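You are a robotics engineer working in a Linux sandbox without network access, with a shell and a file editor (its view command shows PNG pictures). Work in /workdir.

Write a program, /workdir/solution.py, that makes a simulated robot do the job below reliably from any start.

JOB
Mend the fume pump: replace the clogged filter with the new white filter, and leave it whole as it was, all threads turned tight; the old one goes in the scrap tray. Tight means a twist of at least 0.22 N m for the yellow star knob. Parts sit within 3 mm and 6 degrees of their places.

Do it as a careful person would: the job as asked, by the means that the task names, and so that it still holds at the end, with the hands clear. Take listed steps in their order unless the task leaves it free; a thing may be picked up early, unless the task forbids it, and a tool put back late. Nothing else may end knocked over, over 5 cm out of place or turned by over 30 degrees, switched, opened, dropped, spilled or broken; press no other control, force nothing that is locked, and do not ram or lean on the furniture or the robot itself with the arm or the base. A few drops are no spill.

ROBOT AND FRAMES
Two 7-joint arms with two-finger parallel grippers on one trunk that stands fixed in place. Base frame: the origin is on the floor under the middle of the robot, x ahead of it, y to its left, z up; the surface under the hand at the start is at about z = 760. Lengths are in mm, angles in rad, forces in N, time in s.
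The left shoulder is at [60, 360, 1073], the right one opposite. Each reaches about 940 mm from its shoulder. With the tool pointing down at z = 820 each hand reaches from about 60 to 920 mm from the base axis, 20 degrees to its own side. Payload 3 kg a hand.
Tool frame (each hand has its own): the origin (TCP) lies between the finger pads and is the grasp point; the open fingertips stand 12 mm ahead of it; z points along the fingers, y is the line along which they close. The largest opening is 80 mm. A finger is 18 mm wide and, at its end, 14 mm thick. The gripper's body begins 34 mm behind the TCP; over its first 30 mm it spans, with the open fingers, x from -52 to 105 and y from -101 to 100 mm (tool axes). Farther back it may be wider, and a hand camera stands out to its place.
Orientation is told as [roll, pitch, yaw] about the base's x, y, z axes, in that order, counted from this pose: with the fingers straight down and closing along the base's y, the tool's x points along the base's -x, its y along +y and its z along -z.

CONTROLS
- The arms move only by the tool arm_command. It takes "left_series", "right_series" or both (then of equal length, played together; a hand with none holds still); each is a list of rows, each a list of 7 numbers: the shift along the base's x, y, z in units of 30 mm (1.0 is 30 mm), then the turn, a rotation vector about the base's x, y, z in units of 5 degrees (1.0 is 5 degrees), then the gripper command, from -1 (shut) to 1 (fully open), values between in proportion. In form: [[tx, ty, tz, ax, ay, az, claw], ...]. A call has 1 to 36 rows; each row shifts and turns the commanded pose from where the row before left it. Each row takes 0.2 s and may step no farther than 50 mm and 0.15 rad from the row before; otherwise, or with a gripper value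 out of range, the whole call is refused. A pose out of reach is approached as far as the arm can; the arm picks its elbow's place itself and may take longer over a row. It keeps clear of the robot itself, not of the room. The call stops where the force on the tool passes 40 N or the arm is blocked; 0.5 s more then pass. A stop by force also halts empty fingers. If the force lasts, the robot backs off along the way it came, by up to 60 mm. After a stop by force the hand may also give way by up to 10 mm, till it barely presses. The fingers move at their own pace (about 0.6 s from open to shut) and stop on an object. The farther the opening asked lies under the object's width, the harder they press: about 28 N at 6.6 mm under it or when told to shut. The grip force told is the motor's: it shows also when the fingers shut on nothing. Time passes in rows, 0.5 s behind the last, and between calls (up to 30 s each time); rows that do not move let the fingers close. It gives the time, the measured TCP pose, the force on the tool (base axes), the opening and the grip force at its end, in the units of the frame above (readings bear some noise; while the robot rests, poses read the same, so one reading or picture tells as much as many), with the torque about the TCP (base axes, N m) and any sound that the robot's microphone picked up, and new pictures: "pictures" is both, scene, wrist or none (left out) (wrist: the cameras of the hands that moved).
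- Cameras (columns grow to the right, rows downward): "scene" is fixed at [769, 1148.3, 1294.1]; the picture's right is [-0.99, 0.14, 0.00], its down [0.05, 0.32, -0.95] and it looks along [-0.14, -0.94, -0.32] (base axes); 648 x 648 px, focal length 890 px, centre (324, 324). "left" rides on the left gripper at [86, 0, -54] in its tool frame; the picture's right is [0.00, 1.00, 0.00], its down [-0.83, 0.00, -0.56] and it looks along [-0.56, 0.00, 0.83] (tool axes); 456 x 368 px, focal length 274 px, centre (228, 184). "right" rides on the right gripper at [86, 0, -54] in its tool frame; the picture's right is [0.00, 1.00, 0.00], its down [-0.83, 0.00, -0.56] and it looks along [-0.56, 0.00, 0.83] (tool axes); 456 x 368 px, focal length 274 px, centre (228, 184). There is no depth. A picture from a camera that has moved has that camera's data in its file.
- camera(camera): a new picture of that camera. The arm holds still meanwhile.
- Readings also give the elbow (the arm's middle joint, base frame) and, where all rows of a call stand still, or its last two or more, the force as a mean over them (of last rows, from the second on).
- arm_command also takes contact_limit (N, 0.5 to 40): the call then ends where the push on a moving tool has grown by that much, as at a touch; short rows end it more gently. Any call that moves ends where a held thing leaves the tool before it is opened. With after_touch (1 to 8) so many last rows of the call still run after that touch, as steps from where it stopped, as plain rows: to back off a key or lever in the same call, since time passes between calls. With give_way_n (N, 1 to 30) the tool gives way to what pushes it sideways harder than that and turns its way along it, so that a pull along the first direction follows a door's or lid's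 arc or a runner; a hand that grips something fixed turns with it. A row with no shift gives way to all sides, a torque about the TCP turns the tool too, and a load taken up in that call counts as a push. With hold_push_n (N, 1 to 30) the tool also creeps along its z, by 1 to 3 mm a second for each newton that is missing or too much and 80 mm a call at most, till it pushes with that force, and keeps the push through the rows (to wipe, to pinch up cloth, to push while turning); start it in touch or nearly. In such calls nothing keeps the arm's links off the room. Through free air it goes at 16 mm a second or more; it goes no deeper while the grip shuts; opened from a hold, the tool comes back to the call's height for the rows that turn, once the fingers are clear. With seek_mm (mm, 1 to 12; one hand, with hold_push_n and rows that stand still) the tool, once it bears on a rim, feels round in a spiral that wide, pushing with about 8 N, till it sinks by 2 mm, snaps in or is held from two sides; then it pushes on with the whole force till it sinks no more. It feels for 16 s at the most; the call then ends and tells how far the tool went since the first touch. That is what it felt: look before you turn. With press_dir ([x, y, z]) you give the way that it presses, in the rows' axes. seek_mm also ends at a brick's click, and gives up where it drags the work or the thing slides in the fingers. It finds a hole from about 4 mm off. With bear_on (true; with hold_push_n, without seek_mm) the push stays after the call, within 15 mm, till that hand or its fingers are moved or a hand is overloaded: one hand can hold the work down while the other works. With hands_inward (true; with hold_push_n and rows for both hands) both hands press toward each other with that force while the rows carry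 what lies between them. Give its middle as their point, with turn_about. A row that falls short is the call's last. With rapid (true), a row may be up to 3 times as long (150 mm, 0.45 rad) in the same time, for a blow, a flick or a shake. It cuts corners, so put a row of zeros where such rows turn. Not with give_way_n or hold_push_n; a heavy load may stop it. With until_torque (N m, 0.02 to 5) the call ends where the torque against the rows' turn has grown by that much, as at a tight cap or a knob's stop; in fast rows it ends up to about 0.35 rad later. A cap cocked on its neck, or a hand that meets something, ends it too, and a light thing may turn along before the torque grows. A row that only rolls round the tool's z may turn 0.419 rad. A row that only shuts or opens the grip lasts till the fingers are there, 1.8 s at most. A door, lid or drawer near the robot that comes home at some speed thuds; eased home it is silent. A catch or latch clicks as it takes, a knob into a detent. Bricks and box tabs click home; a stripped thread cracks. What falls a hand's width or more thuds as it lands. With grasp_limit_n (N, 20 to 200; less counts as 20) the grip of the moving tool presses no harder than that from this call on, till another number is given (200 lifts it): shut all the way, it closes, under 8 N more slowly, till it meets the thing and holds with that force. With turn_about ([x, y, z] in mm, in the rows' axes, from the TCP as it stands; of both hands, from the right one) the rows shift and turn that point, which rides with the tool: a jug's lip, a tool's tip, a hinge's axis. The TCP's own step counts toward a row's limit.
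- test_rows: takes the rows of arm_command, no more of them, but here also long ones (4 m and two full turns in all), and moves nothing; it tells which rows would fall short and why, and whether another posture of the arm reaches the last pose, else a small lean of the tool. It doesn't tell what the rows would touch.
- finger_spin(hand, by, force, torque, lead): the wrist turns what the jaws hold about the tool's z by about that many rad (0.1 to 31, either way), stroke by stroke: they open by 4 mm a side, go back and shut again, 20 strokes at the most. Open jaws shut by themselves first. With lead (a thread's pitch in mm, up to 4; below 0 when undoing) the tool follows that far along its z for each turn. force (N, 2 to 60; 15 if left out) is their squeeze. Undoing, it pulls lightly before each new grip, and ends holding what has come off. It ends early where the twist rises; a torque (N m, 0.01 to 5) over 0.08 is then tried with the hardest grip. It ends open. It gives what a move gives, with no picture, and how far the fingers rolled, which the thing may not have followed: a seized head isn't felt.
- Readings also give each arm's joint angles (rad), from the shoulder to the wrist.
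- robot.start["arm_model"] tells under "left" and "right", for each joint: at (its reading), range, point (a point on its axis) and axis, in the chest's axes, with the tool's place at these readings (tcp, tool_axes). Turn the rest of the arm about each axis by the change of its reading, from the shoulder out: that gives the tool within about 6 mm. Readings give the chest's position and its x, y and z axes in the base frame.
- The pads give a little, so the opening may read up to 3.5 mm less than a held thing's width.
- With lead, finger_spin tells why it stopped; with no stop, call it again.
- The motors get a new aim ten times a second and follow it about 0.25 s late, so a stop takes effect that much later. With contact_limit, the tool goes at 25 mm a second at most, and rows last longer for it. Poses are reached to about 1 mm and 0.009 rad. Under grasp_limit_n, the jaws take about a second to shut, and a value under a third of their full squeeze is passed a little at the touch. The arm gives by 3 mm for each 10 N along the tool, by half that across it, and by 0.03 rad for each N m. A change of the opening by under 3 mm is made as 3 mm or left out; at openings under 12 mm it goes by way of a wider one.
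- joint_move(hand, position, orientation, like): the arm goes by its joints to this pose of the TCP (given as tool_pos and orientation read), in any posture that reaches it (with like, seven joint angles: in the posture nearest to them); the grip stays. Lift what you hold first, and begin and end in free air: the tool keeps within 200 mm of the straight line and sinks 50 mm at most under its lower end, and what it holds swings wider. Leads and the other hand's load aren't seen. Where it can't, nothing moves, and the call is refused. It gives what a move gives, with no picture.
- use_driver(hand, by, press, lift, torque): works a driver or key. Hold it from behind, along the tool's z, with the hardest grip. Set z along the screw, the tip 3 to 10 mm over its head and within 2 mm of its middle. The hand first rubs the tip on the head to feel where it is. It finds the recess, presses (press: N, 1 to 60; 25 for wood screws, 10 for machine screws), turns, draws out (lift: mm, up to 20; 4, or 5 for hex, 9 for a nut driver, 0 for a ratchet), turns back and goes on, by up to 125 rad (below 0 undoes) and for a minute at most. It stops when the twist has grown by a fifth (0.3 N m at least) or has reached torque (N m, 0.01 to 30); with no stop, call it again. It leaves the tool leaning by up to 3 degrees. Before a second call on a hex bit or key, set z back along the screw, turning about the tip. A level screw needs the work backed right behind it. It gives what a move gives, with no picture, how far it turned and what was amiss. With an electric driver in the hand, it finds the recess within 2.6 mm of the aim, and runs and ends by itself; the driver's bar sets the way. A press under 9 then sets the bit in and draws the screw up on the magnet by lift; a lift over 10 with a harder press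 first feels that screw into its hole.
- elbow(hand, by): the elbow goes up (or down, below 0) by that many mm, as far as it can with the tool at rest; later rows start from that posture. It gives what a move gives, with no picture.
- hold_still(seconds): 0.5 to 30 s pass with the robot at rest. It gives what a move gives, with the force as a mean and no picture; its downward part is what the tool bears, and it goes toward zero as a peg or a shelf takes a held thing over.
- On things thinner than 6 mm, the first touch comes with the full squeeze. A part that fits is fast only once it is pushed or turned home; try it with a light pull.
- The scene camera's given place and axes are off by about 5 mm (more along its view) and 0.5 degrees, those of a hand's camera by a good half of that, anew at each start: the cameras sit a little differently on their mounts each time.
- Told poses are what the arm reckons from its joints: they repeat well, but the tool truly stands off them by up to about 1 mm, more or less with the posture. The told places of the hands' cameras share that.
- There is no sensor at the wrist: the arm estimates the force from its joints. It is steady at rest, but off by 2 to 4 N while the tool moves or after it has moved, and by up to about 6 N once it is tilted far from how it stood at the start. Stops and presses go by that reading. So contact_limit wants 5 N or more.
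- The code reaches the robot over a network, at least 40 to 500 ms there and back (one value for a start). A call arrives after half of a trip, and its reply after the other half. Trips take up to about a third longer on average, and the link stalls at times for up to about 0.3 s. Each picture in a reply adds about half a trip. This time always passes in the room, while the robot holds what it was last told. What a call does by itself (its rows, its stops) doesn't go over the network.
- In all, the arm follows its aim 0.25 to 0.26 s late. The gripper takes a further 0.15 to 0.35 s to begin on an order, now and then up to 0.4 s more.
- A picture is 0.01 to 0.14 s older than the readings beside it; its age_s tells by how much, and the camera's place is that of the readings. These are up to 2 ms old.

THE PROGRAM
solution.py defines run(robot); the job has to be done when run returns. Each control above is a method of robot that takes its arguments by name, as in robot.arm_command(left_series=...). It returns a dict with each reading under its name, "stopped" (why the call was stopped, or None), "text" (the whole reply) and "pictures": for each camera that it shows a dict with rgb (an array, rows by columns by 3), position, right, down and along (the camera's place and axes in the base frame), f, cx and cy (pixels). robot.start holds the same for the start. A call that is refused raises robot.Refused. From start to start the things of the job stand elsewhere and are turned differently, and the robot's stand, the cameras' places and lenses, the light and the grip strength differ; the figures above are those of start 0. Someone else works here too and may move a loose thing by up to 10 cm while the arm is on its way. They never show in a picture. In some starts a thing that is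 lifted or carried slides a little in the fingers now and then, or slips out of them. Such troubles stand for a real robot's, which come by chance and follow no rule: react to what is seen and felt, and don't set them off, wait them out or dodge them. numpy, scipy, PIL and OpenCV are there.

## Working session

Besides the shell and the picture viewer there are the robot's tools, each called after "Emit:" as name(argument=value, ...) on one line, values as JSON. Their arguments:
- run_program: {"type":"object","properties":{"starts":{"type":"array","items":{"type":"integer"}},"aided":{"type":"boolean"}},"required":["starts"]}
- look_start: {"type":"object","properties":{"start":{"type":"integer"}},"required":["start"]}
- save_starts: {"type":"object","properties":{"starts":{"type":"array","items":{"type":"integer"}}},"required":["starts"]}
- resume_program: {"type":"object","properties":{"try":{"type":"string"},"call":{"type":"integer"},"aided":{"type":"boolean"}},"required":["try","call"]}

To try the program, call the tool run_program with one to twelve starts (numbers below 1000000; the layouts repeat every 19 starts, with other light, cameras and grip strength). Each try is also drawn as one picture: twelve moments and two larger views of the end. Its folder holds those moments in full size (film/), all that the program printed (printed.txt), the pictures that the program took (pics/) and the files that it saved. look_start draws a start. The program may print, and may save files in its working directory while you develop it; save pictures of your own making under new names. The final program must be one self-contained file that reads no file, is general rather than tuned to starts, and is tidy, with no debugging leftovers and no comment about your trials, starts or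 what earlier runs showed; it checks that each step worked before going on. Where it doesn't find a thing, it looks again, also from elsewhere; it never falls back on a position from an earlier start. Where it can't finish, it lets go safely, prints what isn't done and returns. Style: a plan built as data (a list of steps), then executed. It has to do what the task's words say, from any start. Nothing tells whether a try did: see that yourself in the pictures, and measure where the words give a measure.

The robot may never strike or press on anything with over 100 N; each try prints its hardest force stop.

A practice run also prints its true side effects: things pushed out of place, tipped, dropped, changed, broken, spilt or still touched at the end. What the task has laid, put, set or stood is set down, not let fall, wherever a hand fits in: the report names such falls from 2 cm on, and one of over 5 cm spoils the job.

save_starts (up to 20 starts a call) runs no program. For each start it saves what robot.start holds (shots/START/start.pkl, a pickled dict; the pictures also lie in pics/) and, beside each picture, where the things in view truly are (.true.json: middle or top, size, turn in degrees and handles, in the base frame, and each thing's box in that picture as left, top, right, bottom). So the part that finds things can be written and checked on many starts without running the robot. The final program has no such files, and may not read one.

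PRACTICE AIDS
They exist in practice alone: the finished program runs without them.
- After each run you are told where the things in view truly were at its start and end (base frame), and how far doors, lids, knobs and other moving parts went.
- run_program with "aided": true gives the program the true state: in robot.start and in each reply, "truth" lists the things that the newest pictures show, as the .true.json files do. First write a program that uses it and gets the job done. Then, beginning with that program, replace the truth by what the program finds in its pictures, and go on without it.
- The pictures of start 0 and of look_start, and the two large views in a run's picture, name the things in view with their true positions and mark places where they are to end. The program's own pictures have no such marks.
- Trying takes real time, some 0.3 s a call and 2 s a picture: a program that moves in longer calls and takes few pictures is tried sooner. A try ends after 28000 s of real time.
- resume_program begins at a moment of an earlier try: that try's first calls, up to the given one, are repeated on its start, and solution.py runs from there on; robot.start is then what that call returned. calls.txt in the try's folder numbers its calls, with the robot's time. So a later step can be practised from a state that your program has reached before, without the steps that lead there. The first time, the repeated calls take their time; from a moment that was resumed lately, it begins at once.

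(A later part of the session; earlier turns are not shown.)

```bash
cd /workdir/dev; cat p3_job.py
```

```text
# ---------------------------------------------------------------- the job

SEEN, FOUND = 0.45, 0.56     # ratings that count where a thing is expected, and anywhere else
HOVER = 45.0                 # height over a grip from which the last look is taken
SURVEY_HEIGHT = 1090.0
LOOKOUTS = grid((660, 480, 860), (-80, 250, -420), (BENCH,))
THREAD_TURNS = 6.0           # about as many turns of the knob are on the stud when it is home
TIGHT = 0.37                 # twist to turn the knob to: well over what is asked, to allow for noisy readings


class Job:
    def __init__(self, robot):
        self.arms = [Arm(robot, "right"), Arm(robot, "left")]
        self.where = {}        # the pose of each thing whose place is known and that is in no hand
        self.lost = {}         # the place where each missing part was last
        self.bench = None      # places on the bench and the free room round them
        self.calibrated = set()
        self.at_work = set(self.arms)

    # -- what is where

    def seat(self, part):
        return self.where[PUMP].shifted(part.seat * UP)

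    def seated(self, part):
        return part in self.where and apart(self.where[part].p, self.where[PUMP].p) < 10 \
            and self.where[part].p[2] > BENCH + PUMP.top

    def parts(self, but=None):
        """The poses of all the parts whose place is known, in a hand or not."""
        poses = {thing: pose for thing, pose in self.where.items() if isinstance(thing, Part)}
        poses.update({arm.held: arm.tool @ arm.in_hand for arm in self.arms if arm.held})
        return {part: pose for part, pose in poses.items() if part is not but}

    def obstacles(self, part, on_stud):
        """Points of the things that the hand must miss when it has a part on the stud or elsewhere."""
        points = [pose.place(thing.solid) for thing, pose in self.where.items()
                  if thing is not part and not (on_stud and self.seated(thing))]
        return np.concatenate(points if on_stud else points + [self.where[PUMP].place(PUMP.stud)])

    def safe_height(self, arm, part=None):
        """The height of the tool point at which the hand and its load pass over everything."""
        part = part or arm.held
        if part is None:
            return BENCH + KNOB.seat + KNOB.height + 30
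        hang = part.grip_height if part is not arm.held else \
            arm.tool.p[2] - (arm.tool @ arm.in_hand).place(part.solid)[:, 2].min()
        return BENCH + PUMP.height + hang + 14

    def note_pump(self, pose):
        """Takes over a new sighting of the pump, together with the parts that sit on it."""
        old = self.where.get(PUMP, pose)
        if apart(old.p, pose.p) < 2.5:
            pose = upright((old.p + pose.p) / 2, BENCH, pose.heading)
        change = pose @ old.inverse()
        self.where.update({part: change @ self.where[part] for part in self.parts() if self.seated(part)})
        self.where[PUMP] = pose

    # -- getting about and looking

    def travel(self, arm, goal):
        """Brings a hand to a stance over the top of everything, with the other hand out of the way."""
        for other in self.at_work - {arm}:
            self.send_home(other)
        self.at_work = {arm}
        self.go_over(arm, goal)

    def go_over(self, arm, goal):
        here, z = arm.stance, self.safe_height(arm)
        if apart(here.p, goal.p) < 12 and abs(here.yaw - goal.yaw) < 15:
            arm.move(goal)
        else:
            arm.move(*[here.at_least(z)] * int(here.p[2] < z - 2), *[goal.at_least(z)] * int(goal.p[2] < z - 2), goal)

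    def send_home(self, arm):
        self.go_over(arm, arm.home)

    def nearest_arm(self, place):
        """The hand to look at a place with; a hand that holds a part stays in charge."""
        return min(self.arms, key=lambda arm: (arm.held is None, apart(arm.shoulder, place) - 80 * arm.sense))

    def survey_view(self, arm, place):
        self.travel(arm, arm.watching(at_height(place, BENCH), SURVEY_HEIGHT))
        return arm.look()

    def search(self, thing, places, allowed, rests=None):
        """Looks for a thing from above each of the places in turn, till it is found."""
        rests = rests or [upright((0, 0), BENCH, heading) for heading in headings(thing)]
        for place in places:
            view = self.survey_view(self.nearest_arm(place), place)
            pose, rating = seek_wide(view.past(self.parts(but=thing)), thing, rests, allowed)
            if rating > (SEEN if thing is PUMP else FOUND):
                return pose
        raise Trouble(f"the {thing.name} is nowhere to be seen")

    def search_round(self, thing, place, rests=None, radius=170):
        """Looks for a thing that has left its place: there first, then from other sides and farther afield."""
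        others = [pose.p for part, pose in self.parts(but=thing).items() if part in self.where and not self.seated(part)]

        def allowed(places):
            free = [apart(places, other) > 25 for other in others]
            return np.all([apart(places, place) < radius, *free], 0)

        return self.search(thing, place + grid((0, 60), (0, 130, -130), (0,)), allowed, rests)

    def sight_pump(self, view):
        """Tells whether a picture shows the pump about where it was, and notes its place."""
        pose, rating = seek_near(view.past(self.parts()), PUMP, self.where[PUMP])
        if rating > SEEN:
            self.note_pump(pose)
        return rating > SEEN

    def find_pump_again(self):
        self.note_pump(self.search_round(PUMP, self.where[PUMP].p))

    def calibrate_hand(self, arm):
        """Learns how the hand's camera sits on its mount, from views of the pump from several sides."""
        label = self.where[PUMP].place((-5, 50, PUMP.top))
        views, sightings = [], []
        for swing, z in ((165, 985), (15, 1010), (-60, 975), (110, 1020), (-20, 1000)):
            yaw, lean = arm.bearing(label) + arm.sense * swing, 6 if swing < 90 else -15
            self.travel(arm, arm.watching(label, z, yaw, lean, slant=22 + lean))
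            view = arm.look().past(self.parts())
            pose, rating = seek_near(view, PUMP, self.where[PUMP], 18)
            if rating > SEEN:
                views.append(view)
                sightings.append(pose)
            if len(views) == 3:
                arm.mount, pose = calibrate(views, sightings)
                self.note_pump(pose)
                self.where[PUMP] = pose
                self.calibrated.add(arm)
                return
        self.find_pump_again()
        raise Trouble("the pump is not clearly seen from all sides")

    def find_again(self, part):
        """Finds a part that has been moved or has fallen."""
        place = self.lost[part]
        levels = [BENCH] + [BENCH + part.seat, BENCH + PUMP.top] * int(apart(place, self.where[PUMP].p) < 200)
        rests = [upright((0, 0), z, heading) for z in levels for heading in headings(part)]
        self.where[part] = self.search_round(part, place, rests)
        del self.lost[part]

    def sight(self, arm, part):
        """Checks in a close look that a part is where it should be, and tells how far off it was."""
        view, before = arm.look(), self.where[part]
        pump_seen = self.seated(part) and self.sight_pump(view)
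        pose, rating = seek_near(view, part, self.where[part])
        if rating < SEEN:
            if self.seated(part) and not pump_seen:
                self.find_pump_again()
            if apart(self.where[part].p, before.p) < 5:
                self.lost[part] = self.where.pop(part).p
                self.find_again(part)
            return np.inf
        if pump_seen and part.bore < 5 and apart(pose.p, self.where[PUMP].p) < 3:
            pose = upright(self.where[PUMP].p, pose.p[2], pose.heading)
        self.where[part] = pose
        return apart(before.p, pose.p)

    def sight_held(self, arm, view):
        """Checks how the part lies between the fingers."""
        pose, rating = seek_held(view, arm.held, arm.tool @ arm.in_hand)
        if rating > SEEN:
            arm.in_hand = arm.tool.inverse() @ pose
        return rating > SEEN

    # -- choosing how to stand

    def best_stance(self, arm, part, stances, on_stud=False, yaw=None):
        """Of the stances in reach and clear of everything, the one nearest to a yaw, or None."""
        points, z = self.obstacles(part, on_stud), self.safe_height(arm, part)
        for stance in sorted(stances, key=lambda s: abs(s.yaw - (arm.bearing(s.p) if yaw is None else yaw))):
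            if arm.reaches(stance, stance.at_least(z)) and stance.clearance(points, part.grip_width + 26) > 7:
                return stance
        return None

    def grip_stance(self, arm, part, pose, lean, yaw=None):
        """A stance in which to take a part that stands at a pose, or None.  The knob is taken by its flats."""
        place = pose.p + part.grip_height * UP
        yaws = arm.yaws(place)
        if part is KNOB:
            yaws = np.arange(yaws[0] + (pose.heading - yaws[0]) % 60, yaws[-1], 60)
        on_stud = apart(place, self.where[PUMP].p) < 10
        return self.best_stance(arm, part, [Stance(place, angle, lean) for angle in yaws], on_stud, yaw)

    def put_stance(self, arm, place, yaw=None):
        stances = [arm.carrying(place, angle) for angle in arm.yaws(place)]
        return self.best_stance(arm, arm.held, stances, apart(place, self.where[PUMP].p) < 10, yaw)

    def stroke_range(self, arm, lean):
        """The lowest and highest yaw between which a hand can turn the knob, a whole number of lobes apart."""
        place = at_height(self.where[PUMP].p, self.safe_height(arm, KNOB))
        yaws = [yaw for yaw in arm.yaws(place) if arm.reaches(Stance(place, yaw, lean))] or [0]
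        return yaws[0], yaws[0] + (yaws[-1] - yaws[0] + 1) // 60 * 60

    def choose_hand(self, part, goal):
        """The hand and lean that can take a part and bring it to a goal, if there is one."""
        for arm in self.arms:
            for lean in part.leans:
                stances = [self.grip_stance(arm, part, pose, lean) for pose in (self.where[part], goal) if pose]
                if all(stances) and (part is not KNOB or np.ptp(self.stroke_range(arm, lean)) > 100):
                    return arm, lean
        raise Trouble(f"no hand can take the {part.name} where it stands")

    def parking(self, arm):
        """A place on free bench for the held part, and the stance that puts it there."""
        part, (places, room) = arm.held, self.bench
        cost = apart(places, self.where[PUMP].p) + 4 * np.maximum(95 - room, 0)
        free = room > 55
        for thing, pose in self.where.items():
            if not self.seated(thing):
                cost += 4 * np.maximum(70 + part.height + thing.height - apart(places, pose.p), 0)
                free &= apart(places, pose.p) > part.radius + thing.radius + 45
        for place in places[free][np.argsort(cost[free])][::5][:150]:
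            stance = self.put_stance(arm, place)
            if stance:
                return place, stance
        raise Trouble(f"there is no free place for the {part.name}")

    # -- taking and letting go

    def holder(self, part):
        return next((arm for arm in self.arms if arm.held is part), None)

    def take(self, part, goal=None, turning=False):
        """Closes a hand on a part, after a close look at it; gives that hand."""
        for _ in range(5):
            if part in self.lost:
                self.find_again(part)
            arm, lean = self.choose_hand(part, goal)
            if arm not in self.calibrated:
                self.calibrate_hand(arm)
            yaw = self.stroke_range(arm, lean)[0] + 30 if turning else None
            stance = self.grip_stance(arm, part, self.where[part], lean, yaw)
            arm.opening = min(part.grip_width + 26, 80)
            self.travel(arm, stance.raised(HOVER))
            if self.sight(arm, part) < 8:
                stance = self.grip_stance(arm, part, self.where[part], lean, stance.yaw)
                if stance:
                    break
        else:
            raise Trouble(f"the {part.name} does not stay in its place")
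        arm.move(stance.raised(HOVER - 15))
        if arm.feel(stance, force=8) > 2.5:
            raise Trouble(f"the hand met something on its way down to the {part.name}")
        self.grip(arm, part)
        return arm

    def grip(self, arm, part):
        arm.jaws(0)
        if abs(arm.read("finger_gap") - part.grip_width) > 5:
            raise Trouble(f"the fingers did not get hold of the {part.name}")
        arm.held, arm.in_hand = part, arm.tool.inverse() @ self.where.pop(part)
        arm.in_hand.p[1] -= arm.in_hand.place(part.grip_height * UP)[1]

    def release(self, arm, z=None):
        """Opens the hand; the part stays upright where it is, with its foot at height z if that is known."""
        part, pose = arm.held, arm.tool @ arm.in_hand
        arm.held, self.where[part] = None, upright(pose.p, pose.p[2] if z is None else z, pose.heading)
        arm.jaws(part.grip_width + 16)

    def hold(self, part, goal=None):
        """Gives the hand that holds a part clear of its place, taking the part up first if need be."""
        arm = self.holder(part) or self.take(part, goal)
        foot = (arm.tool @ arm.in_hand).p
        if apart(foot, self.where[PUMP].p) < 10 and foot[2] < BENCH + PUMP.height:
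            if arm.feel(arm.stance.raised(BENCH + PUMP.height + 8 - foot[2]), force=10, step=5) > 7:
                raise Trouble(f"the {part.name} does not come off the stud")
        return arm

    def set_down(self, arm, place, stance):
        """Lowers the held part until it stands at a place, lets go and checks it."""
        part = arm.held
        self.travel(arm, stance.raised(55))
        self.sight_held(arm, arm.look())
        stance = self.put_stance(arm, place, stance.yaw) or stance
        arm.move(stance.raised(48))
        if arm.feel(stance.raised(-12)) > 18:
            raise Trouble(f"something is in the way of the {part.name}")
        self.release(arm, place[2])
        arm.move(arm.stance.raised(HOVER))
        self.sight(arm, part)

    def put_on_stud(self, arm, z, yaw=None):
        """Lowers the held part over the stud until its foot rests at height z."""
        part = arm.held
        for _ in range(3):
            pump = self.where[PUMP]
            lean = arm.carrying(pump.p, 0).lean
            self.travel(arm, arm.watching(pump.place((0, 10, PUMP.top)), self.safe_height(arm) + 5,
                                          lean=lean, slant=max(lean, 0) + 20))
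            view = arm.look()
            self.sight_held(arm, view)
            if self.sight_pump(view):
                break
            self.find_pump_again()
        else:
            raise Trouble("the pump does not stay in its place")
        stance = self.put_stance(arm, at_height(self.where[PUMP].p, z), yaw)
        if stance is None:
            raise Trouble(f"the {part.name} cannot be brought to the stud as it is held")
        self.travel(arm, stance.raised(BENCH + PUMP.height + 10 - z))
        for _ in range(3):
            arm.feel(replace(stance, p=at_height(arm.tool.p if _ else stance.p, stance.p[2] - 5)))
            if arm.tool.p[2] < stance.p[2] + 2.5:
                return
            arm.command([[0] * 6] * 2, hold_push_n=8, seek_mm=4, press_dir=[0, 0, -1])
        raise Trouble(f"the {part.name} does not go down the stud")

    # -- turning the knob

    def twist(self, arm, by, rate=23.0, **options):
        """Turns the hand about the stud, along the thread.  Gives the angle that it got round."""
        start, axis = arm.stance, self.where[PUMP].p
        if abs(start.lean) < 1 and (apart(start.p, axis) < 1.5 or not arm.held):
            start = Stance(at_height(axis, start.p[2]), start.yaw, 0.0)
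        else:
            rate = min(rate, 7.5)
        lead = PUMP.pitch / 360 * bool(arm.held)
        arm.play([Stance(axis + turn(UP, angle) @ (start.p - axis) + lead * angle * UP, start.yaw + angle, start.lean)
                  for angle in np.linspace(0, by, 1 + int(np.ceil(abs(by) / rate)))], **options)
        return arm.stance.yaw - start.yaw

    def regrip(self, arm, yaw, lean):
        """Lets go of the knob on the stud and takes it again by the flats that are nearest to a yaw."""
        yaw = arm.stance.yaw + 60 * round((yaw - arm.stance.yaw) / 60)
        self.release(arm)
        self.where[KNOB].p[:2] = self.where[PUMP].p[:2]
        arm.move(Stance(self.where[KNOB].p + KNOB.grip_height * UP, arm.stance.yaw, lean))
        self.twist(arm, yaw - arm.stance.yaw)
        self.grip(arm, KNOB)

    def lifts_off(self, arm):
        """Pulls lightly at the knob; it stays in the raised hand if it is off its thread."""
        start = arm.stance
        if not arm.play(start.towards(start.raised(14), 1.5), contact_limit=6):
            return True
        arm.feel(start, step=1.5)
        return False

    def torque(self, arm):
        return float(arm.read("ft_torque")[2])

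    def draw_tight(self, arm):
        """Turns on in small steps while the mean of the last readings is under the twist wanted."""
        readings = []
        for _ in range(20):
            self.twist(arm, -3)
            readings.append(self.torque(arm))
            if len(readings) >= 4 and np.mean(readings[-4:]) > TIGHT \
                    or len(readings) >= 8 and np.mean(readings[-8:]) > TIGHT - 0.06:
                return True
        return False

    # -- the steps of the plan

    def find(self, thing):
        """Finds one of the things that stand about at the start."""
        if thing is PUMP:
            self.note_pump(self.search(PUMP, LOOKOUTS, lambda places: places[:, 0] > 0))
            self.where.update({part: self.seat(part) for part in (OLD, DISC, COVER, KNOB)})
            self.calibrate_hand(self.arms[0])
            return
        pump = self.where[PUMP].p
        sides = [pump + (0, -230, 0), pump + (0, 230, 0)][::1 if thing is NEW else -1]
        self.where[thing] = self.search(thing, [*sides, *LOOKOUTS],
                                        lambda places: (apart(places, pump) > 70) & (apart(places, pump) < 450))

    def map_bench(self, _):
        self.bench = free_bench(self.survey_view(self.arms[0], self.where[PUMP].p + (0, -400, 0)))

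    def unscrew(self, knob):
        if not self.holder(knob) and not self.seated(knob):
            return
        arm = self.holder(knob) or self.take(knob, turning=True)
        lean = min(knob.leans, key=lambda lean: abs(lean - arm.stance.lean))
        low, high = self.stroke_range(arm, lean)
        turned = 0.0
        while turned < 360 * 2 * THREAD_TURNS:
            turned += self.twist(arm, high - arm.stance.yaw)
            if turned > 360 * THREAD_TURNS / 2 and self.lifts_off(arm):
                return
            self.regrip(arm, low, lean)
        raise Trouble(f"the {knob.name} does not come off its thread")

    def set_aside(self, part):
        if self.holder(part) or self.seated(part):
            arm = self.hold(part)
            self.set_down(arm, *self.parking(arm))

    def discard(self, part):
        arm = self.hold(part, self.where[TRAY].shifted(TRAY.floor * UP))
        tray = self.where[TRAY]
        lean = arm.carrying(tray.p, 0).lean
        self.travel(arm, arm.watching(tray.p, self.safe_height(arm), lean=lean, slant=lean + 14))
        pose, rating = seek_near(arm.look().past(self.parts()), TRAY, tray)
        self.where[TRAY] = pose if rating > SEEN else self.search_round(TRAY, tray.p)
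        place = self.where[TRAY].p + TRAY.floor * UP
        stance = self.put_stance(arm, place)
        if stance is None:
            raise Trouble(f"the {TRAY.name} is out of reach")
        self.set_down(arm, place, stance)
        if np.abs(self.where[TRAY].local(self.where[part].p)[:2]).max() > 30:
            raise Trouble(f"the {part.name} is not in the {TRAY.name}")

    def install(self, part):
        arm = self.hold(part, self.seat(part))
        self.put_on_stud(arm, BENCH + part.seat)
        self.release(arm, BENCH + part.seat)
        arm.move(arm.stance.raised(HOVER))
        self.sight(arm, part)
        if not self.seated(part) or apart(self.where[part].p, self.where[PUMP].p) > 3:
            raise Trouble(f"the {part.name} does not sit in its place")

    def screw_on(self, knob):
        arm = self.hold(knob, self.seat(knob))
        lean = min(knob.leans, key=lambda lean: abs(lean - arm.carrying(arm.tool.p, 0).lean))
        low, high = self.stroke_range(arm, lean)
        self.put_on_stud(arm, BENCH + knob.seat + THREAD_TURNS * PUMP.pitch, high)
        turned = -self.twist(arm, low - arm.stance.yaw, rate=7.5, until_torque=0.25)
        if self.lifts_off(arm):
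            raise Trouble(f"the {knob.name} has not caught the thread")
        while turned < 360 * 2 * THREAD_TURNS:
            self.regrip(arm, high, lean)
            near_home = turned + high - low > 360 * (THREAD_TURNS - 0.5)
            turned -= self.twist(arm, low - arm.stance.yaw, 7.5 if near_home else 23, until_torque=0.2)
            if self.holder(knob).readings["stopped"]:
                if arm.stance.yaw < low + 50:
                    self.regrip(arm, arm.stance.yaw + 60, lean)
                if self.draw_tight(arm):
                    self.release(arm)
                    arm.move(arm.stance.raised(HOVER))
                    return
        raise Trouble(f"the {knob.name} does not come tight")

    def withdraw(self, _):
        for arm in self.at_work:
            self.send_home(arm)

    # -- when something has gone wrong

    def recover(self):
        """Gets the hands clear, ready for another try."""
        for arm in self.at_work:
            if arm.has_lost_hold():
                self.lost[arm.held], arm.held = arm.tool.p, None
            if not arm.held:
                arm.jaws(80)
                arm.move(arm.stance.at_least(self.safe_height(arm)))


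Step = namedtuple("Step", "aim action thing")

PLAN = [
    Step("find the pump", Job.find, PUMP),
    Step("find the scrap tray", Job.find, TRAY),
    Step("find the new filter", Job.find, NEW),
    Step("find free room on the bench", Job.map_bench, None),
    Step("unscrew the knob", Job.unscrew, KNOB),
    Step("set the knob aside", Job.set_aside, KNOB),
    Step("set the cover aside", Job.set_aside, COVER),
    Step("set the clamp disc aside", Job.set_aside, DISC),
    Step("put the clogged filter in the scrap tray", Job.discard, OLD),
    Step("fit the new filter", Job.install, NEW),
    Step("put the clamp disc back", Job.install, DISC),
    Step("put the cover back", Job.install, COVER),
    Step("screw the knob on tight", Job.screw_on, KNOB),
    Step("take the hands away", Job.withdraw, None),
]


def run(robot):
    job = Job(robot)
    for number, step in enumerate(PLAN):
        for _ in range(4):
            try:
                step.action(job, step.thing)
                break
            except Trouble as trouble:
                print(f"{step.aim}: {trouble}")
                job.recover()
        else:
            print("Not done:", "; ".join(step.aim for step in PLAN[number:]))
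            return
    print("The pump is mended.")
```

```bash
cd /workdir/dev; cat p1_vision.py; cat p9_dev.py; cat build.sh lg.sh
```

```text
"""Mend the fume pump: swap the clogged filter for the new one and close the pump again.

Lengths are in mm, angles in degrees, forces in N and torques in N m.  Every thing is found
in the hand cameras by fitting its outline to the picture.  The job is the list PLAN at the end.
"""
import copy
from collections import namedtuple
from dataclasses import dataclass, replace

import cv2
import numpy as np
from scipy.ndimage import map_coordinates
from scipy.optimize import least_squares
from scipy.spatial.transform import Rotation

BENCH = 760.0
UP = np.array([0.0, 0.0, 1.0])


# ---------------------------------------------------------------- geometry

def turn(axis, degrees):
    return Rotation.from_rotvec(degrees * np.asarray(axis, float), degrees=True).as_matrix()


def unit(v):
    return v / np.maximum(np.linalg.norm(v, axis=-1, keepdims=True), 1e-9)


def wrap(angle, period=360.0):
    return (angle + period / 2) % period - period / 2


def at_height(xy, z):
    return np.array([xy[0], xy[1], z], float)


def apart(a, b):
    """The distance of two places as seen from above."""
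    return np.linalg.norm(np.asarray(a)[..., :2] - np.asarray(b)[..., :2], axis=-1)


def grid(*axes):
    return np.stack(np.meshgrid(*axes, indexing="ij"), -1).reshape(-1, len(axes)).astype(float)


@dataclass
class Pose:
    """A frame: R holds its axes as columns, p is its origin."""
    R: np.ndarray
    p: np.ndarray

    def __matmul__(self, other):
        return Pose(self.R @ other.R, self.R @ other.p + self.p)

    def inverse(self):
        return Pose(self.R.T, -self.R.T @ self.p)

    def place(self, points):
        return np.asarray(points, float) @ self.R.T + self.p

    def local(self, points):
        return (np.asarray(points, float) - self.p) @ self.R

    def shifted(self, by):
        return Pose(self.R, self.p + by)

    @property
    def tilt(self):
        return np.degrees(np.arccos(np.clip(self.R[2, 2], -1, 1)))

    @property
    def heading(self):
        return np.degrees(np.arctan2(self.R[1, 0], self.R[0, 0]))


def upright(xy, z, heading=0.0):
    return Pose(turn(UP, heading), at_height(xy, z))


# ---------------------------------------------------------------- the things

# Points on a thing's edges.  The sign is 1 where its tone falls outwards, 0 where it may also rise.
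Edges = namedtuple("Edges", "points tangents outward sign")


def joined(pieces):
    return Edges(*map(np.concatenate, zip(*pieces)))


def only(edges, keep):
    return Edges(*(column[keep] for column in edges))


def circle(radius, height, count, centre=(0, 0), sign=1):
    phi = np.linspace(0, 2 * np.pi, count, endpoint=False)
    outward = np.stack([np.cos(phi), np.sin(phi), 0 * phi], 1)
    return Edges(at_height(centre, height) + radius * outward, np.cross(UP, outward), outward, np.full(count, sign))


def rectangle(x0, x1, y0, y1, height, count=14):
    corners = np.array([(x0, y0, height), (x1, y0, height), (x1, y1, height), (x0, y1, height)], float)
    sides = np.roll(corners, -1, 0) - corners
    points = corners[:, None] + np.linspace(0.08, 0.92, count)[:, None] * sides[:, None]
    tangents = np.repeat(unit(sides), count, 0)
    return Edges(points.reshape(-1, 3), tangents, np.cross(tangents, UP), np.ones(4 * count))


class Pump:
    """Its frame lies on the bench under the stud, with y along the housing."""
    name, tone, height, radius = "fume pump", "not red", 151.0, 55.0
    top, pitch = 55.7, 1.0
    core = (("yellow", grid((-12, -28, 4), (78, 56, 99), (top,))),
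            ("red", np.r_[grid((20, 38), (55, 75, 95), (top,)), grid((-42, 42), (-34, 34), (top,))]))
    solid = np.r_[grid(np.linspace(-52, 52, 11), np.linspace(-55, 129, 19), (top,)), circle(40, 66, 24).points]
    stud = grid((0,), (0,), np.linspace(66, height, 10))

    def outline(self, eye):
        """The label, the four screws and the near side of the base ring."""
        screws = [circle(2.6, self.top, 10, xy) for xy in grid((-42, 42), (-45, 105))]
        ring = circle(38.9, self.top, 80)
        near = np.sum((eye - ring.points) * ring.outward, 1) > 5
        return joined([rectangle(-34.3, 9.9, 49.6, 105.9, self.top), only(ring, near), *screws])


class Tray:
    name, tone, height, radius = "scrap tray", "yellow", 20.0, 60.0
    floor = 2.0
    core = (("yellow", grid((0, -32, -16, 16, 32), (0, -40, -20, 20, 40), (height,))),)
    solid = rectangle(-43.5, 43.5, -52.5, 52.5, height).points

    def outline(self, eye):
        """The foot of the walls that face the eye, and the rim of the others."""
        rim, foot = rectangle(-43.5, 43.5, -52.5, 52.5, self.height), rectangle(-43.5, 43.5, -52.5, 52.5, 0)
        near = np.sum((eye - rim.points) * rim.outward, 1) > 0
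        return joined([only(rim, ~near), only(foot, near)])


@dataclass(frozen=True)
class Drum:
    """A piece of a part: a cylinder about the part's axis, or a six-lobed star."""
    radius: float
    low: float
    high: float
    lobe: float = 0.0
    glass: bool = False

    def reach(self, points):
        return self.radius + self.lobe * np.cos(6 * np.arctan2(points[..., 1], points[..., 0]))

    def contains(self, points, margin):
        return (np.hypot(points[..., 0], points[..., 1]) < self.reach(points) - margin) \
            & (points[..., 2] > self.low + margin) & (points[..., 2] < self.high - margin)

    def outline(self, eye):
        radial = circle(1, 0, 60 if self.lobe else 40).points
        rim = self.reach(radial)[:, None] * radial
        tangents = unit(np.roll(rim, -1, 0) - np.roll(rim, 1, 0))
        outward = np.cross(tangents, UP)
        facing = np.sum((eye - rim) * outward, 1)
        pieces = []
        for height, end in ((self.low, -1), (self.high, 1)):
            side_seen, end_seen = facing > 0, end * (eye[2] - height) > 0
            edges = Edges(rim + height * UP, tangents, outward + end * UP, 1 - (side_seen & end_seen | self.glass))
            pieces.append(only(edges, side_seen & (end < 0) if self.glass else side_seen | end_seen))
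        heights = np.arange(self.low + 2, self.high - 1.5, 3.5)[:, None]
        for i in np.flatnonzero(facing * np.roll(facing, -1) < 0):
            j = (i + 1) % len(rim)
            flank = rim[i] + (rim[j] - rim[i]) * facing[i] / (facing[i] - facing[j])
            pieces.append(Edges(flank + heights * UP, UP + 0 * heights, outward[i] + 0 * heights,
                                np.full(len(heights), 1 - self.glass)))
        return joined(pieces)


@dataclass(frozen=True, eq=False)
class Part:
    """A part of the stack on the stud.  Its frame lies at its foot; it is held by its second drum."""
    name: str
    tone: str            # the picture channel in which it stands out
    drums: tuple
    bore: float          # radius of the hole in its top
    seat: float          # height of its foot over the bench when it sits on the pump
    grip_height: float   # of the tool point over its foot
    grip_width: float
    leans: tuple         # of the tool, in order of preference

    @property
    def height(self):
        return self.drums[-1].high

    @property
    def radius(self):
        return max(drum.radius + drum.lobe for drum in self.drums)

    @property
    def core(self):
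        drum = self.drums[1]
        heights = np.linspace(drum.high, drum.low, 5)[[1, 3]]
        return ((self.tone, np.concatenate([circle(0.7 * (drum.radius - drum.lobe), z, 6).points for z in heights])),)

    @property
    def solid(self):
        return np.concatenate([circle(drum.radius + drum.lobe, z, 20).points for drum in self.drums
                               for z in np.linspace(drum.low, drum.high, 2 + int(drum.high - drum.low) // 15)])

    def blocks(self, points, margin):
        return np.any([drum.contains(points, margin) for drum in self.drums if not drum.glass], 0)

    def outline(self, eye):
        edges = joined([drum.outline(eye) for drum in self.drums])
        rays = unit(eye - edges.points)[:, None] * np.arange(0.7, 50, 0.7)[:, None]
        hidden = self.blocks(edges.points[:, None] + rays, 0.2).any(1) \
            | self.blocks(edges.points + (0.5, 0.5, 0) * edges.outward, -0.1)
        on_itself = self.blocks((edges.points + 0.5 * edges.outward)[:, None] - rays, 0).any(1)
        edges = edges._replace(sign=edges.sign * ~on_itself * (self.tone != "metal"))
        edges = only(edges, ~hidden & ((edges.sign > 0) | (self.tone != "yellow")))
        if self.bore and eye[2] > self.height + 5:
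            return joined([edges, circle(self.bore, self.height, 16, sign=int(self.tone == "metal"))])
        return edges


PUMP, TRAY = Pump(), Tray()
FILTER_DRUMS = (Drum(25.7, 0, 2.5), Drum(25, 2.5, 40.8), Drum(25.7, 40.8, 43.3))
KNOB = Part("yellow star knob", "yellow", (Drum(8.3, 0, 11), Drum(15.3, 11, 21.4, lobe=2.2)), 0, 141, 22, 32, (0, 15))
COVER = Part("clear cover", "dark", (Drum(35.3, 0, 65, glass=True), Drum(13.4, 63.8, 80.5)), 3.8, 60, 83, 27, (0, 15))
DISC = Part("clamp disc", "metal", (Drum(21.6, 0, 3), Drum(9.25, 3, 13.7)), 3.85, 110, 16.5, 18, (0, 15))
OLD = Part("clogged filter", "dark", FILTER_DRUMS, 13.7, 66, 47, 51, (30,))
NEW = replace(OLD, name="white filter")


# ---------------------------------------------------------------- pictures

EDGE_FLOOR = {"yellow": 0.06, "not red": 0.025, "dark": 0.01, "metal": 0.01}


def sample(image, uv):
    """Bilinear values of a one-channel image at pixel places (..., 2)."""
    return map_coordinates(image, [uv[..., 1] - 0.5, uv[..., 0] - 0.5], order=1, mode="nearest")


def pick(image, uv):
    """Nearest values of an image at pixel places; places outside get those of the border."""
    rows, columns = image.shape[:2]
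    return image[np.clip(uv[..., 1], 0, rows - 1).astype(int), np.clip(uv[..., 0], 0, columns - 1).astype(int)]


def slope(image):
    soft = cv2.GaussianBlur(image, (0, 0), 1.0)
    return np.dstack([cv2.Sobel(soft, cv2.CV_32F, 1, 0), cv2.Sobel(soft, cv2.CV_32F, 0, 1)]) / 8


class View:
    """One picture of a hand camera, with the tool's pose at that moment.

    The mount holds three shifts and three turns by which the camera stands off its told pose.
    """

    def __init__(self, picture, tool, gap, mount):
        self.focal, self.centre = float(picture["f"]), np.array([picture["cx"], picture["cy"]], float)
        axes = np.column_stack([picture[key] for key in ("right", "down", "along")]).astype(float)
        self.told = Pose(Rotation.from_matrix(axes).as_matrix(), np.array(picture["position"], float))
        self.tool, self.eye = tool, self.mounted(mount)
        self.split_colours(cv2.GaussianBlur(np.asarray(picture["rgb"], np.float32), (0, 0), 0.7))
        self.clear = np.pad(np.ones(np.subtract(self.grey.shape, 4), np.uint8), 2)
        for side in (-1, 1):
            for xs, ys, zs in (((-10, 10), (-1, 16), (-7.5, 13)), ((-12, 12), (4, 17), (-10, -4)),
                               ((-12, 12), (6, 28), (-36, -9))):
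                self.blank(tool.place(grid(xs, side * (gap / 2 + np.array(ys)), zs)))

    def split_colours(self, rgb):
        """Makes channels that tell the things apart whatever the light and the colour cast."""
        white = np.median(rgb[rgb.sum(2) >= np.percentile(rgb.sum(2), 85)], axis=0)
        rgb = rgb / np.clip(white / white.mean(), 0.88, 1.12) / max(white.mean(), 120)
        r, g, b = np.moveaxis(rgb, 2, 0)
        total, self.grey = r + g + b + 0.12, rgb.mean(2)
        yellow = np.clip(3 * (np.minimum(r, 1.3 * g) - b - np.maximum(r - 1.6 * g, 0)) / total, 0, 1)
        self.tones = {"yellow": yellow, "not red": g - r, "dark": -np.sqrt(self.grey + 0.05), "metal": -self.grey}
        self.slopes = {name: slope(tone) for name, tone in self.tones.items()}
        self.colours = {"yellow": yellow > 0.35, "red": r - 1.3 * np.maximum(g, b) > 0.06 * total,
                        "dark": self.grey < 0.5, "metal": (rgb.std(2) < 0.03 * total) & (self.grey > 0.12)}

    def mounted(self, mount):
        return self.told @ Pose(Rotation.from_rotvec(mount[3:], degrees=True).as_matrix(), mount[:3])

    def blank(self, points):
        cv2.fillConvexPoly(self.clear, cv2.convexHull(self.project(points).astype(np.int32)), 0)

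    def past(self, parts):
        """This view without the pixels that the parts (a dict of their poses) hide."""
        view = copy.copy(self)
        view.clear = self.clear.copy()
        for part, pose in parts.items():
            for drum in part.drums:
                if not drum.glass:
                    rims = [circle(drum.radius + drum.lobe + 1.5, z, 16).points for z in (drum.low, drum.high)]
                    view.blank(pose.place(np.concatenate(rims)))
        return view

    def project(self, points, eye=None):
        seen = (eye or self.eye).local(points)
        return self.centre + self.focal * seen[..., :2] / np.maximum(seen[..., 2:], 1.0)

    def on_level(self, uv, z):
        """The places at height z that these pixels show."""
        rays = np.c_[(uv - self.centre) / self.focal, np.ones(len(uv))] @ self.eye.R.T
        return self.eye.p + rays * (z - self.eye.p[2]) / np.minimum(rays[:, 2:], -1e-3)

    def outline(self, thing, pose):
        """A thing's edges in the picture: their points in its frame, pixels, outward normals and signs."""
        edges = thing.outline(pose.local(self.eye.p))
        uv, ahead, outside = (self.project(pose.place(edges.points + 0.1 * step))
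                              for step in (0, edges.tangents, edges.outward))
        normal = unit(ahead - uv)[:, ::-1] * (1, -1)
        normal[np.sum(normal * (outside - uv), 1) < 0] *= -1
        return edges.points, uv, normal, edges.sign

    def match(self, thing, pose, reach):
        """Pairs a thing's outline with the picture's edges within so many pixels.

        Gives the paired points, their pixels, normals and weights, and the share of the outline that fits.
        """
        points, uv, normal, sign = self.outline(thing, pose)
        offsets = np.arange(-reach - 1, reach + 1.01, 0.5)
        profile = sample(self.tones[thing.tone], uv[:, None] + offsets[:, None] * normal[:, None])
        fall = profile[:, :-2] - profile[:, 2:]
        fall = np.where(sign[:, None] > 0, fall, np.abs(fall))
        before, here, after, offsets = fall[:, :-2], fall[:, 1:-1], fall[:, 2:], offsets[2:-2]
        peak = (here >= before) & (here > after) & (here > EDGE_FLOOR[thing.tone])
        best = np.arange(len(uv)), np.argmax(peak * np.sqrt(np.abs(here)) * np.exp(-(offsets / reach) ** 2), 1)
        offset = offsets[best[1]] + 0.25 * (before - after)[best] / np.minimum(before - 2 * here + after, -1e-6)[best]
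        weight = (0.6 + 0.4 * sign) * pick(self.clear, uv)
        found = peak[best] & (weight > 0)
        share = weight[found & (np.abs(offset) < 1.1)].sum() / max(weight.sum(), 0.3 * len(uv))
        return (points[found], (uv + offset[:, None] * normal)[found], normal[found], weight[found]), share

    def misses(self, pairs, pose, eye=None):
        points, uv, normal, weight = pairs
        return weight * np.sum((self.project(pose.place(points), eye) - uv) * normal, 1)


# ---------------------------------------------------------------- finding things

def settle(misses, unknowns):
    """Least squares in which far misses (pixels) count little and each unknown is held near 0 +- 1."""
    def residuals(x):
        miss = misses(x)
        return np.r_[np.sign(miss) * np.sqrt(0.5 * np.log1p((miss / 0.6) ** 2)), x]

    return least_squares(residuals, unknowns, max_nfev=20).x


def fit(view, thing, start, spread, axes):
    """Fits a thing's outline; spread tells how far it may shift along and turn about the axes."""
    pivot, unknowns, pose = start.place(0.8 * thing.height * UP), np.zeros(6), start

    def posed(unknowns):
        change = unknowns * spread
        R = Rotation.from_rotvec(axes @ change[3:], degrees=True).as_matrix()
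        return Pose(R @ start.R, R @ (start.p - pivot) + pivot + axes @ change[:3])

    for reach in (5, 3, 2):
        pairs, _ = view.match(thing, pose, reach)
        unknowns = settle(lambda x: view.misses(pairs, posed(x)), unknowns)
        pose = posed(unknowns)
    return pose


def coloured(view, thing, pose, shifts):
    """Those shifts of a pose at which the picture has the thing's colours."""
    for colour, points in thing.core:
        uv = view.project(pose.place(points) + shifts[:, None])
        shown = pick(view.clear, uv) > 0
        shifts = shifts[(pick(view.colours[colour], uv) & shown).sum(1) > 0.75 * np.maximum(shown.sum(1), 2)]
    return shifts


def rate(view, thing, pose, shifts):
    """How well the picture's edges show the thing at each shift of a pose, from 0 to 1."""
    points, _, normal, sign = view.outline(thing, pose.shifted(shifts.mean(0)))
    uv = view.project(pose.place(points) + shifts[:, None])
    slopes = pick(view.slopes[thing.tone], uv)
    fall = -np.sum(slopes * normal, 2)
    fall = np.where(sign > 0, np.maximum(fall, 0), np.abs(fall))
    merit = fall / (fall + EDGE_FLOOR[thing.tone]) * (fall / (np.linalg.norm(slopes, axis=2) + 1e-6)) ** 4
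    weight = (0.6 + 0.4 * sign) * pick(view.clear, uv)
    return np.sum(merit * weight, 1) / np.maximum(weight.sum(1), 0.3 * len(points))


def best_of(view, thing, guesses, spread, axes=np.eye(3)):
    """The best fitting pose near any of the guesses (pairs of a pose and its shifts), and its rating."""
    rated = []
    for pose, shifts in guesses:
        shifts = coloured(view, thing, pose, shifts)
        tiles = np.round(shifts / 60)
        for tile in np.unique(tiles, axis=0):
            some = shifts[(tiles == tile).all(1)]
            ratings = rate(view, thing, pose, some)
            rated.append((ratings.max(), pose.shifted(some[ratings.argmax()])))
    best = (None, 0.0)
    for _, guess in sorted(rated, key=lambda pair: -pair[0])[:4]:
        pose = fit(view, thing, guess, spread, axes)
        rating = (view.match(thing, pose, 2)[1] + rate(view, thing, pose, np.zeros((1, 3)))[0]) / 2
        best = max(best, (pose, rating), key=lambda pair: pair[1])
    return best


def headings(thing):
    """The headings at which a standing thing looks different."""
    return {PUMP: range(0, 360, 4), TRAY: range(0, 180, 6), KNOB: range(0, 60, 12)}.get(thing, (0,))


def seek_near(view, thing, pose, radius=10):
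    """Looks for a thing close to where it should be."""
    steps = np.arange(-radius, radius + 0.1, 1.0)
    turns = headings(thing) if thing is KNOB else (0,)
    guesses = [(pose @ upright((0, 0), 0, angle), grid(steps, steps, (0,))) for angle in turns]
    return best_of(view, thing, guesses, (5, 5, 0, 0, 0, 5 * (len(headings(thing)) > 1)))


def seek_wide(view, thing, rests, allowed):
    """Looks for a thing at rest in any of the ways given (poses over the origin), wherever it is allowed."""
    colour, points = thing.core[0]
    pixels = 2 * np.argwhere((view.colours[colour] * view.clear)[::2, ::2])[:, ::-1] + 0.5
    guesses = []
    for rest in rests:
        anchor = rest.place(points[0])
        shifts = view.on_level(pixels, anchor[2]) - anchor
        guesses.append((rest, shifts[allowed(rest.p + shifts) & (apart(anchor + shifts, view.eye.p) < 550)]))
    return best_of(view, thing, guesses, (8, 8, 0, 0, 0, 8 * (len(rests) > 1)))


def seek_held(view, part, expected):
    """Looks for a part between the fingers: as it was held, unless it has plainly slid or tipped."""
    closing, axis = view.tool.R[:, 1], expected.R[:, 2]
    axes = np.column_stack([np.cross(closing, axis), closing, axis])
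    steps = np.arange(-8, 8.1, 0.8)
    shifts = grid(steps, (0,), steps - 3) @ axes.T
    guesses = [(Pose(turn(closing, tip), view.tool.p) @ expected.shifted(-view.tool.p), shifts)
               for tip in range(-36, 37, 3)]
    spin = 5 * (part is KNOB)
    firm, firm_rating = best_of(view, part, [(expected, np.zeros((1, 3)))], (0.8, 0.3, 0.6, 0.3, 0.6, spin), axes)
    slid, slid_rating = best_of(view, part, guesses, (2, 0.3, 1, 0.3, 2, spin), axes)
    return (slid, slid_rating) if slid_rating > firm_rating + 0.08 else (firm, firm_rating)


def calibrate(views, sightings):
    """The camera's mount and the pump's pose that agree best with its sightings from several sides."""
    spread = np.array([3, 3, 3, 0.35, 0.35, 0.35, 20, 20, 20])
    origin = np.r_[np.zeros(6), sightings[0].p[:2], sightings[0].heading]
    pairs = [view.match(PUMP, pose, 2)[0] for view, pose in zip(views, sightings)]

    def solution(unknowns):
        x = origin + spread * unknowns
        return x[:6], upright(x[6:8], BENCH, x[8])

    def misses(unknowns):
        mount, pump = solution(unknowns)
        return np.concatenate([view.misses(some, pump, view.mounted(mount)) for view, some in zip(views, pairs)])

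    unknowns = least_squares(lambda x: np.r_[misses(x), x], np.zeros(9)).x
    for reach in (3, 2):
        mount, pump = solution(settle(misses, unknowns))
        for view in views:
            view.eye = view.mounted(mount)
        pairs = [view.match(PUMP, pump, reach)[0] for view in views]
    return solution(settle(misses, unknowns))


def free_bench(view):
    """Places on the bench, each with its distance to the nearest thing or edge."""
    step, size = 5.0, 200
    steps = step * (np.arange(size) - size / 2)
    places = grid(steps, steps, (0,)) + at_height(view.eye.p, BENCH)
    even = cv2.GaussianBlur(view.grey, (0, 0), 1.0)
    bare = (even > 0.55) & (np.linalg.norm(slope(even), axis=2) < 0.012) & ~view.colours["yellow"]
    bare = pick(bare * view.clear, view.project(places)).reshape(size, size)
    _, labels, sizes, _ = cv2.connectedComponentsWithStats(bare.astype(np.uint8), connectivity=4)
    bench = labels == 1 + sizes[1:, cv2.CC_STAT_AREA].argmax()
    return places, step * cv2.distanceTransform(bench.astype(np.uint8), cv2.DIST_L2, 5).ravel()


# ================================================================ development logging
import pickle, traceback, builtins, zlib, io, time as _time
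_LOG, _PICS, _TRUTH, _LAST = [], [], {}, {}
np.set_printoptions(suppress=True, precision=1, linewidth=200)
def _log(*a): _LOG.append(f"[{_LAST.get('time_s', 0):.1f} #{_LAST.get('n', 0)}] " + " ".join(str(x) for x in a))
def _take(r):
    _LAST['time_s'] = r['time_s']; _LAST['n'] = _LAST.get('n', -1) + 1
    t = r.get('truth')
    if t:
        if isinstance(t, dict): t = t.get('things', t)
        for x in t:
            if 'centre' in x: _TRUTH[x['name']] = dict(x, n=_LAST['n'])
def _true(thing):
    t = _TRUTH.get(getattr(thing, 'name', ''))
    if not t: return ''
    return f"TRUE{'' if t['n'] == _LAST['n'] else '(old)'} {t['centre']} yaw {t['yaw']} tilt {t['tilt']}"
class _Robot:
    def __init__(s, r): s.r = r; s.start = r.start; s.Refused = r.Refused; _take(r.start)
    def __getattr__(s, name):
        f = getattr(s.r, name)
        def call(**kw):
            r = f(**kw); _take(r)
            h = kw.get('camera') or ('left' if 'left_series' in kw else 'right')
            if kw.get('pictures') == 'wrist':
                p = dict(r['pictures'][h]); p['rgb'] = cv2.imencode('.png', np.asarray(p['rgb']))[1].tobytes()
                _PICS.append(dict(n=_LAST['n'], side=h, picture=p, truth=dict(_TRUTH), mount=[a.mount for a in _LAST['job'].arms if a.side == h][0],
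                                  where={k.name: (v.R, v.p.copy()) for k, v in {**_LAST['job'].where, **_LAST['job'].parts()}.items()},
                                  **{k: r[h + '_' + k] for k in ('tool_pos', 'orientation', 'finger_gap')}))
                _log('  pic', len(_PICS) - 1, h, r[h + '_tool_pos'], 'gap', r[h + '_finger_gap'])
            else:
                opts = {k: v for k, v in kw.items() if k not in ('left_series', 'right_series', 'pictures')}
                extra = r['text'].split('chest axes')[1].split(']]')[1].strip()[:200] if 'chest axes' in r['text'] else ''
                _log('  ', h[0], len(kw.get(h + '_series', [])), opts or '', r[h + '_tool_pos'], np.degrees(r[h + '_orientation']), 'F', r[h + '_force'], 'T', r[h + '_ft_torque'][2], 'gap', r[h + '_finger_gap'], (r['stopped'] or '')[:90], extra)
            return r
        return call
def _wrap_seek(name):
    f = globals()[name]
    def g(view, thing, *a, **k):
        t = _time.process_time(); pose, r = f(view, thing, *a, **k)
        c = None if pose is None else pose.place(thing.height / 2 * UP)
        _log(name, thing.name, c, '' if pose is None else f"head {pose.heading:.0f} tilt {pose.tilt:.1f}", f"r={r:.2f} ({_time.process_time() - t:.1f}s)", _true(thing))
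        return pose, r
    globals()[name] = g
for _n in ('seek_near', 'seek_wide', 'seek_held'): _wrap_seek(_n)
_calibrate = calibrate
def calibrate(v, s):
    m, p = _calibrate(v, s); _log('CAL', np.round(m, 2).tolist(), p.p, round(p.heading, 1), [round(float(x.match(PUMP, p, 2)[1]), 2) for x in v], _true(DISC)); return m, p
def _step(step):
    def action(job, thing):
        _LAST['job'] = job; _log('STEP', step.aim); return step.action(job, thing)
    return step._replace(action=action)
PLAN = [_step(s) for s in PLAN]
def print(*a):
    _log('PRINT', *a); builtins.print(f"[{_LAST['time_s']:.0f}]", *a)
_run = run
def run(robot):
    try: _run(_Robot(robot))
    except BaseException:
        _LOG.append(traceback.format_exc()); builtins.print(traceback.format_exc()[-600:])
    finally:
        open('log.txt', 'w').write('\n'.join(_LOG) + '\n'); pickle.dump(_PICS, open('pics.pkl', 'wb'))
#!/bin/sh
cd /workdir/dev
cat p1_vision.py p2_motion.py p3_job.py > clean.py
if [ "$1" = clean ]; then cp clean.py ../solution.py; else cat clean.py p9_dev.py $1 > ../solution.py; fi
python3 -c "import ast;ast.parse(open('/workdir/solution.py').read())" && wc -l ../solution.py
#!/bin/sh
# usage: lg.sh run from to
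awk -v a=$2 -v b=$3 '{t=substr($1,2)+0; if (t>=a && t<=b) print}' /workdir/runs/$1/log.txt | sed "s/{'contact_limit': \([0-9.]*\)}/cl\1/; s/the force on the tool changed by as much as was asked.*/TOUCH/; s/stopped in row \([0-9]*\) ([a-z]* hand): /row\1 /; s/the torque grew by the amount asked.*/TORQUE/; s/yellow star //; s/  */ /g; s/, /,/g" | cut -c1-${4:-170}
```

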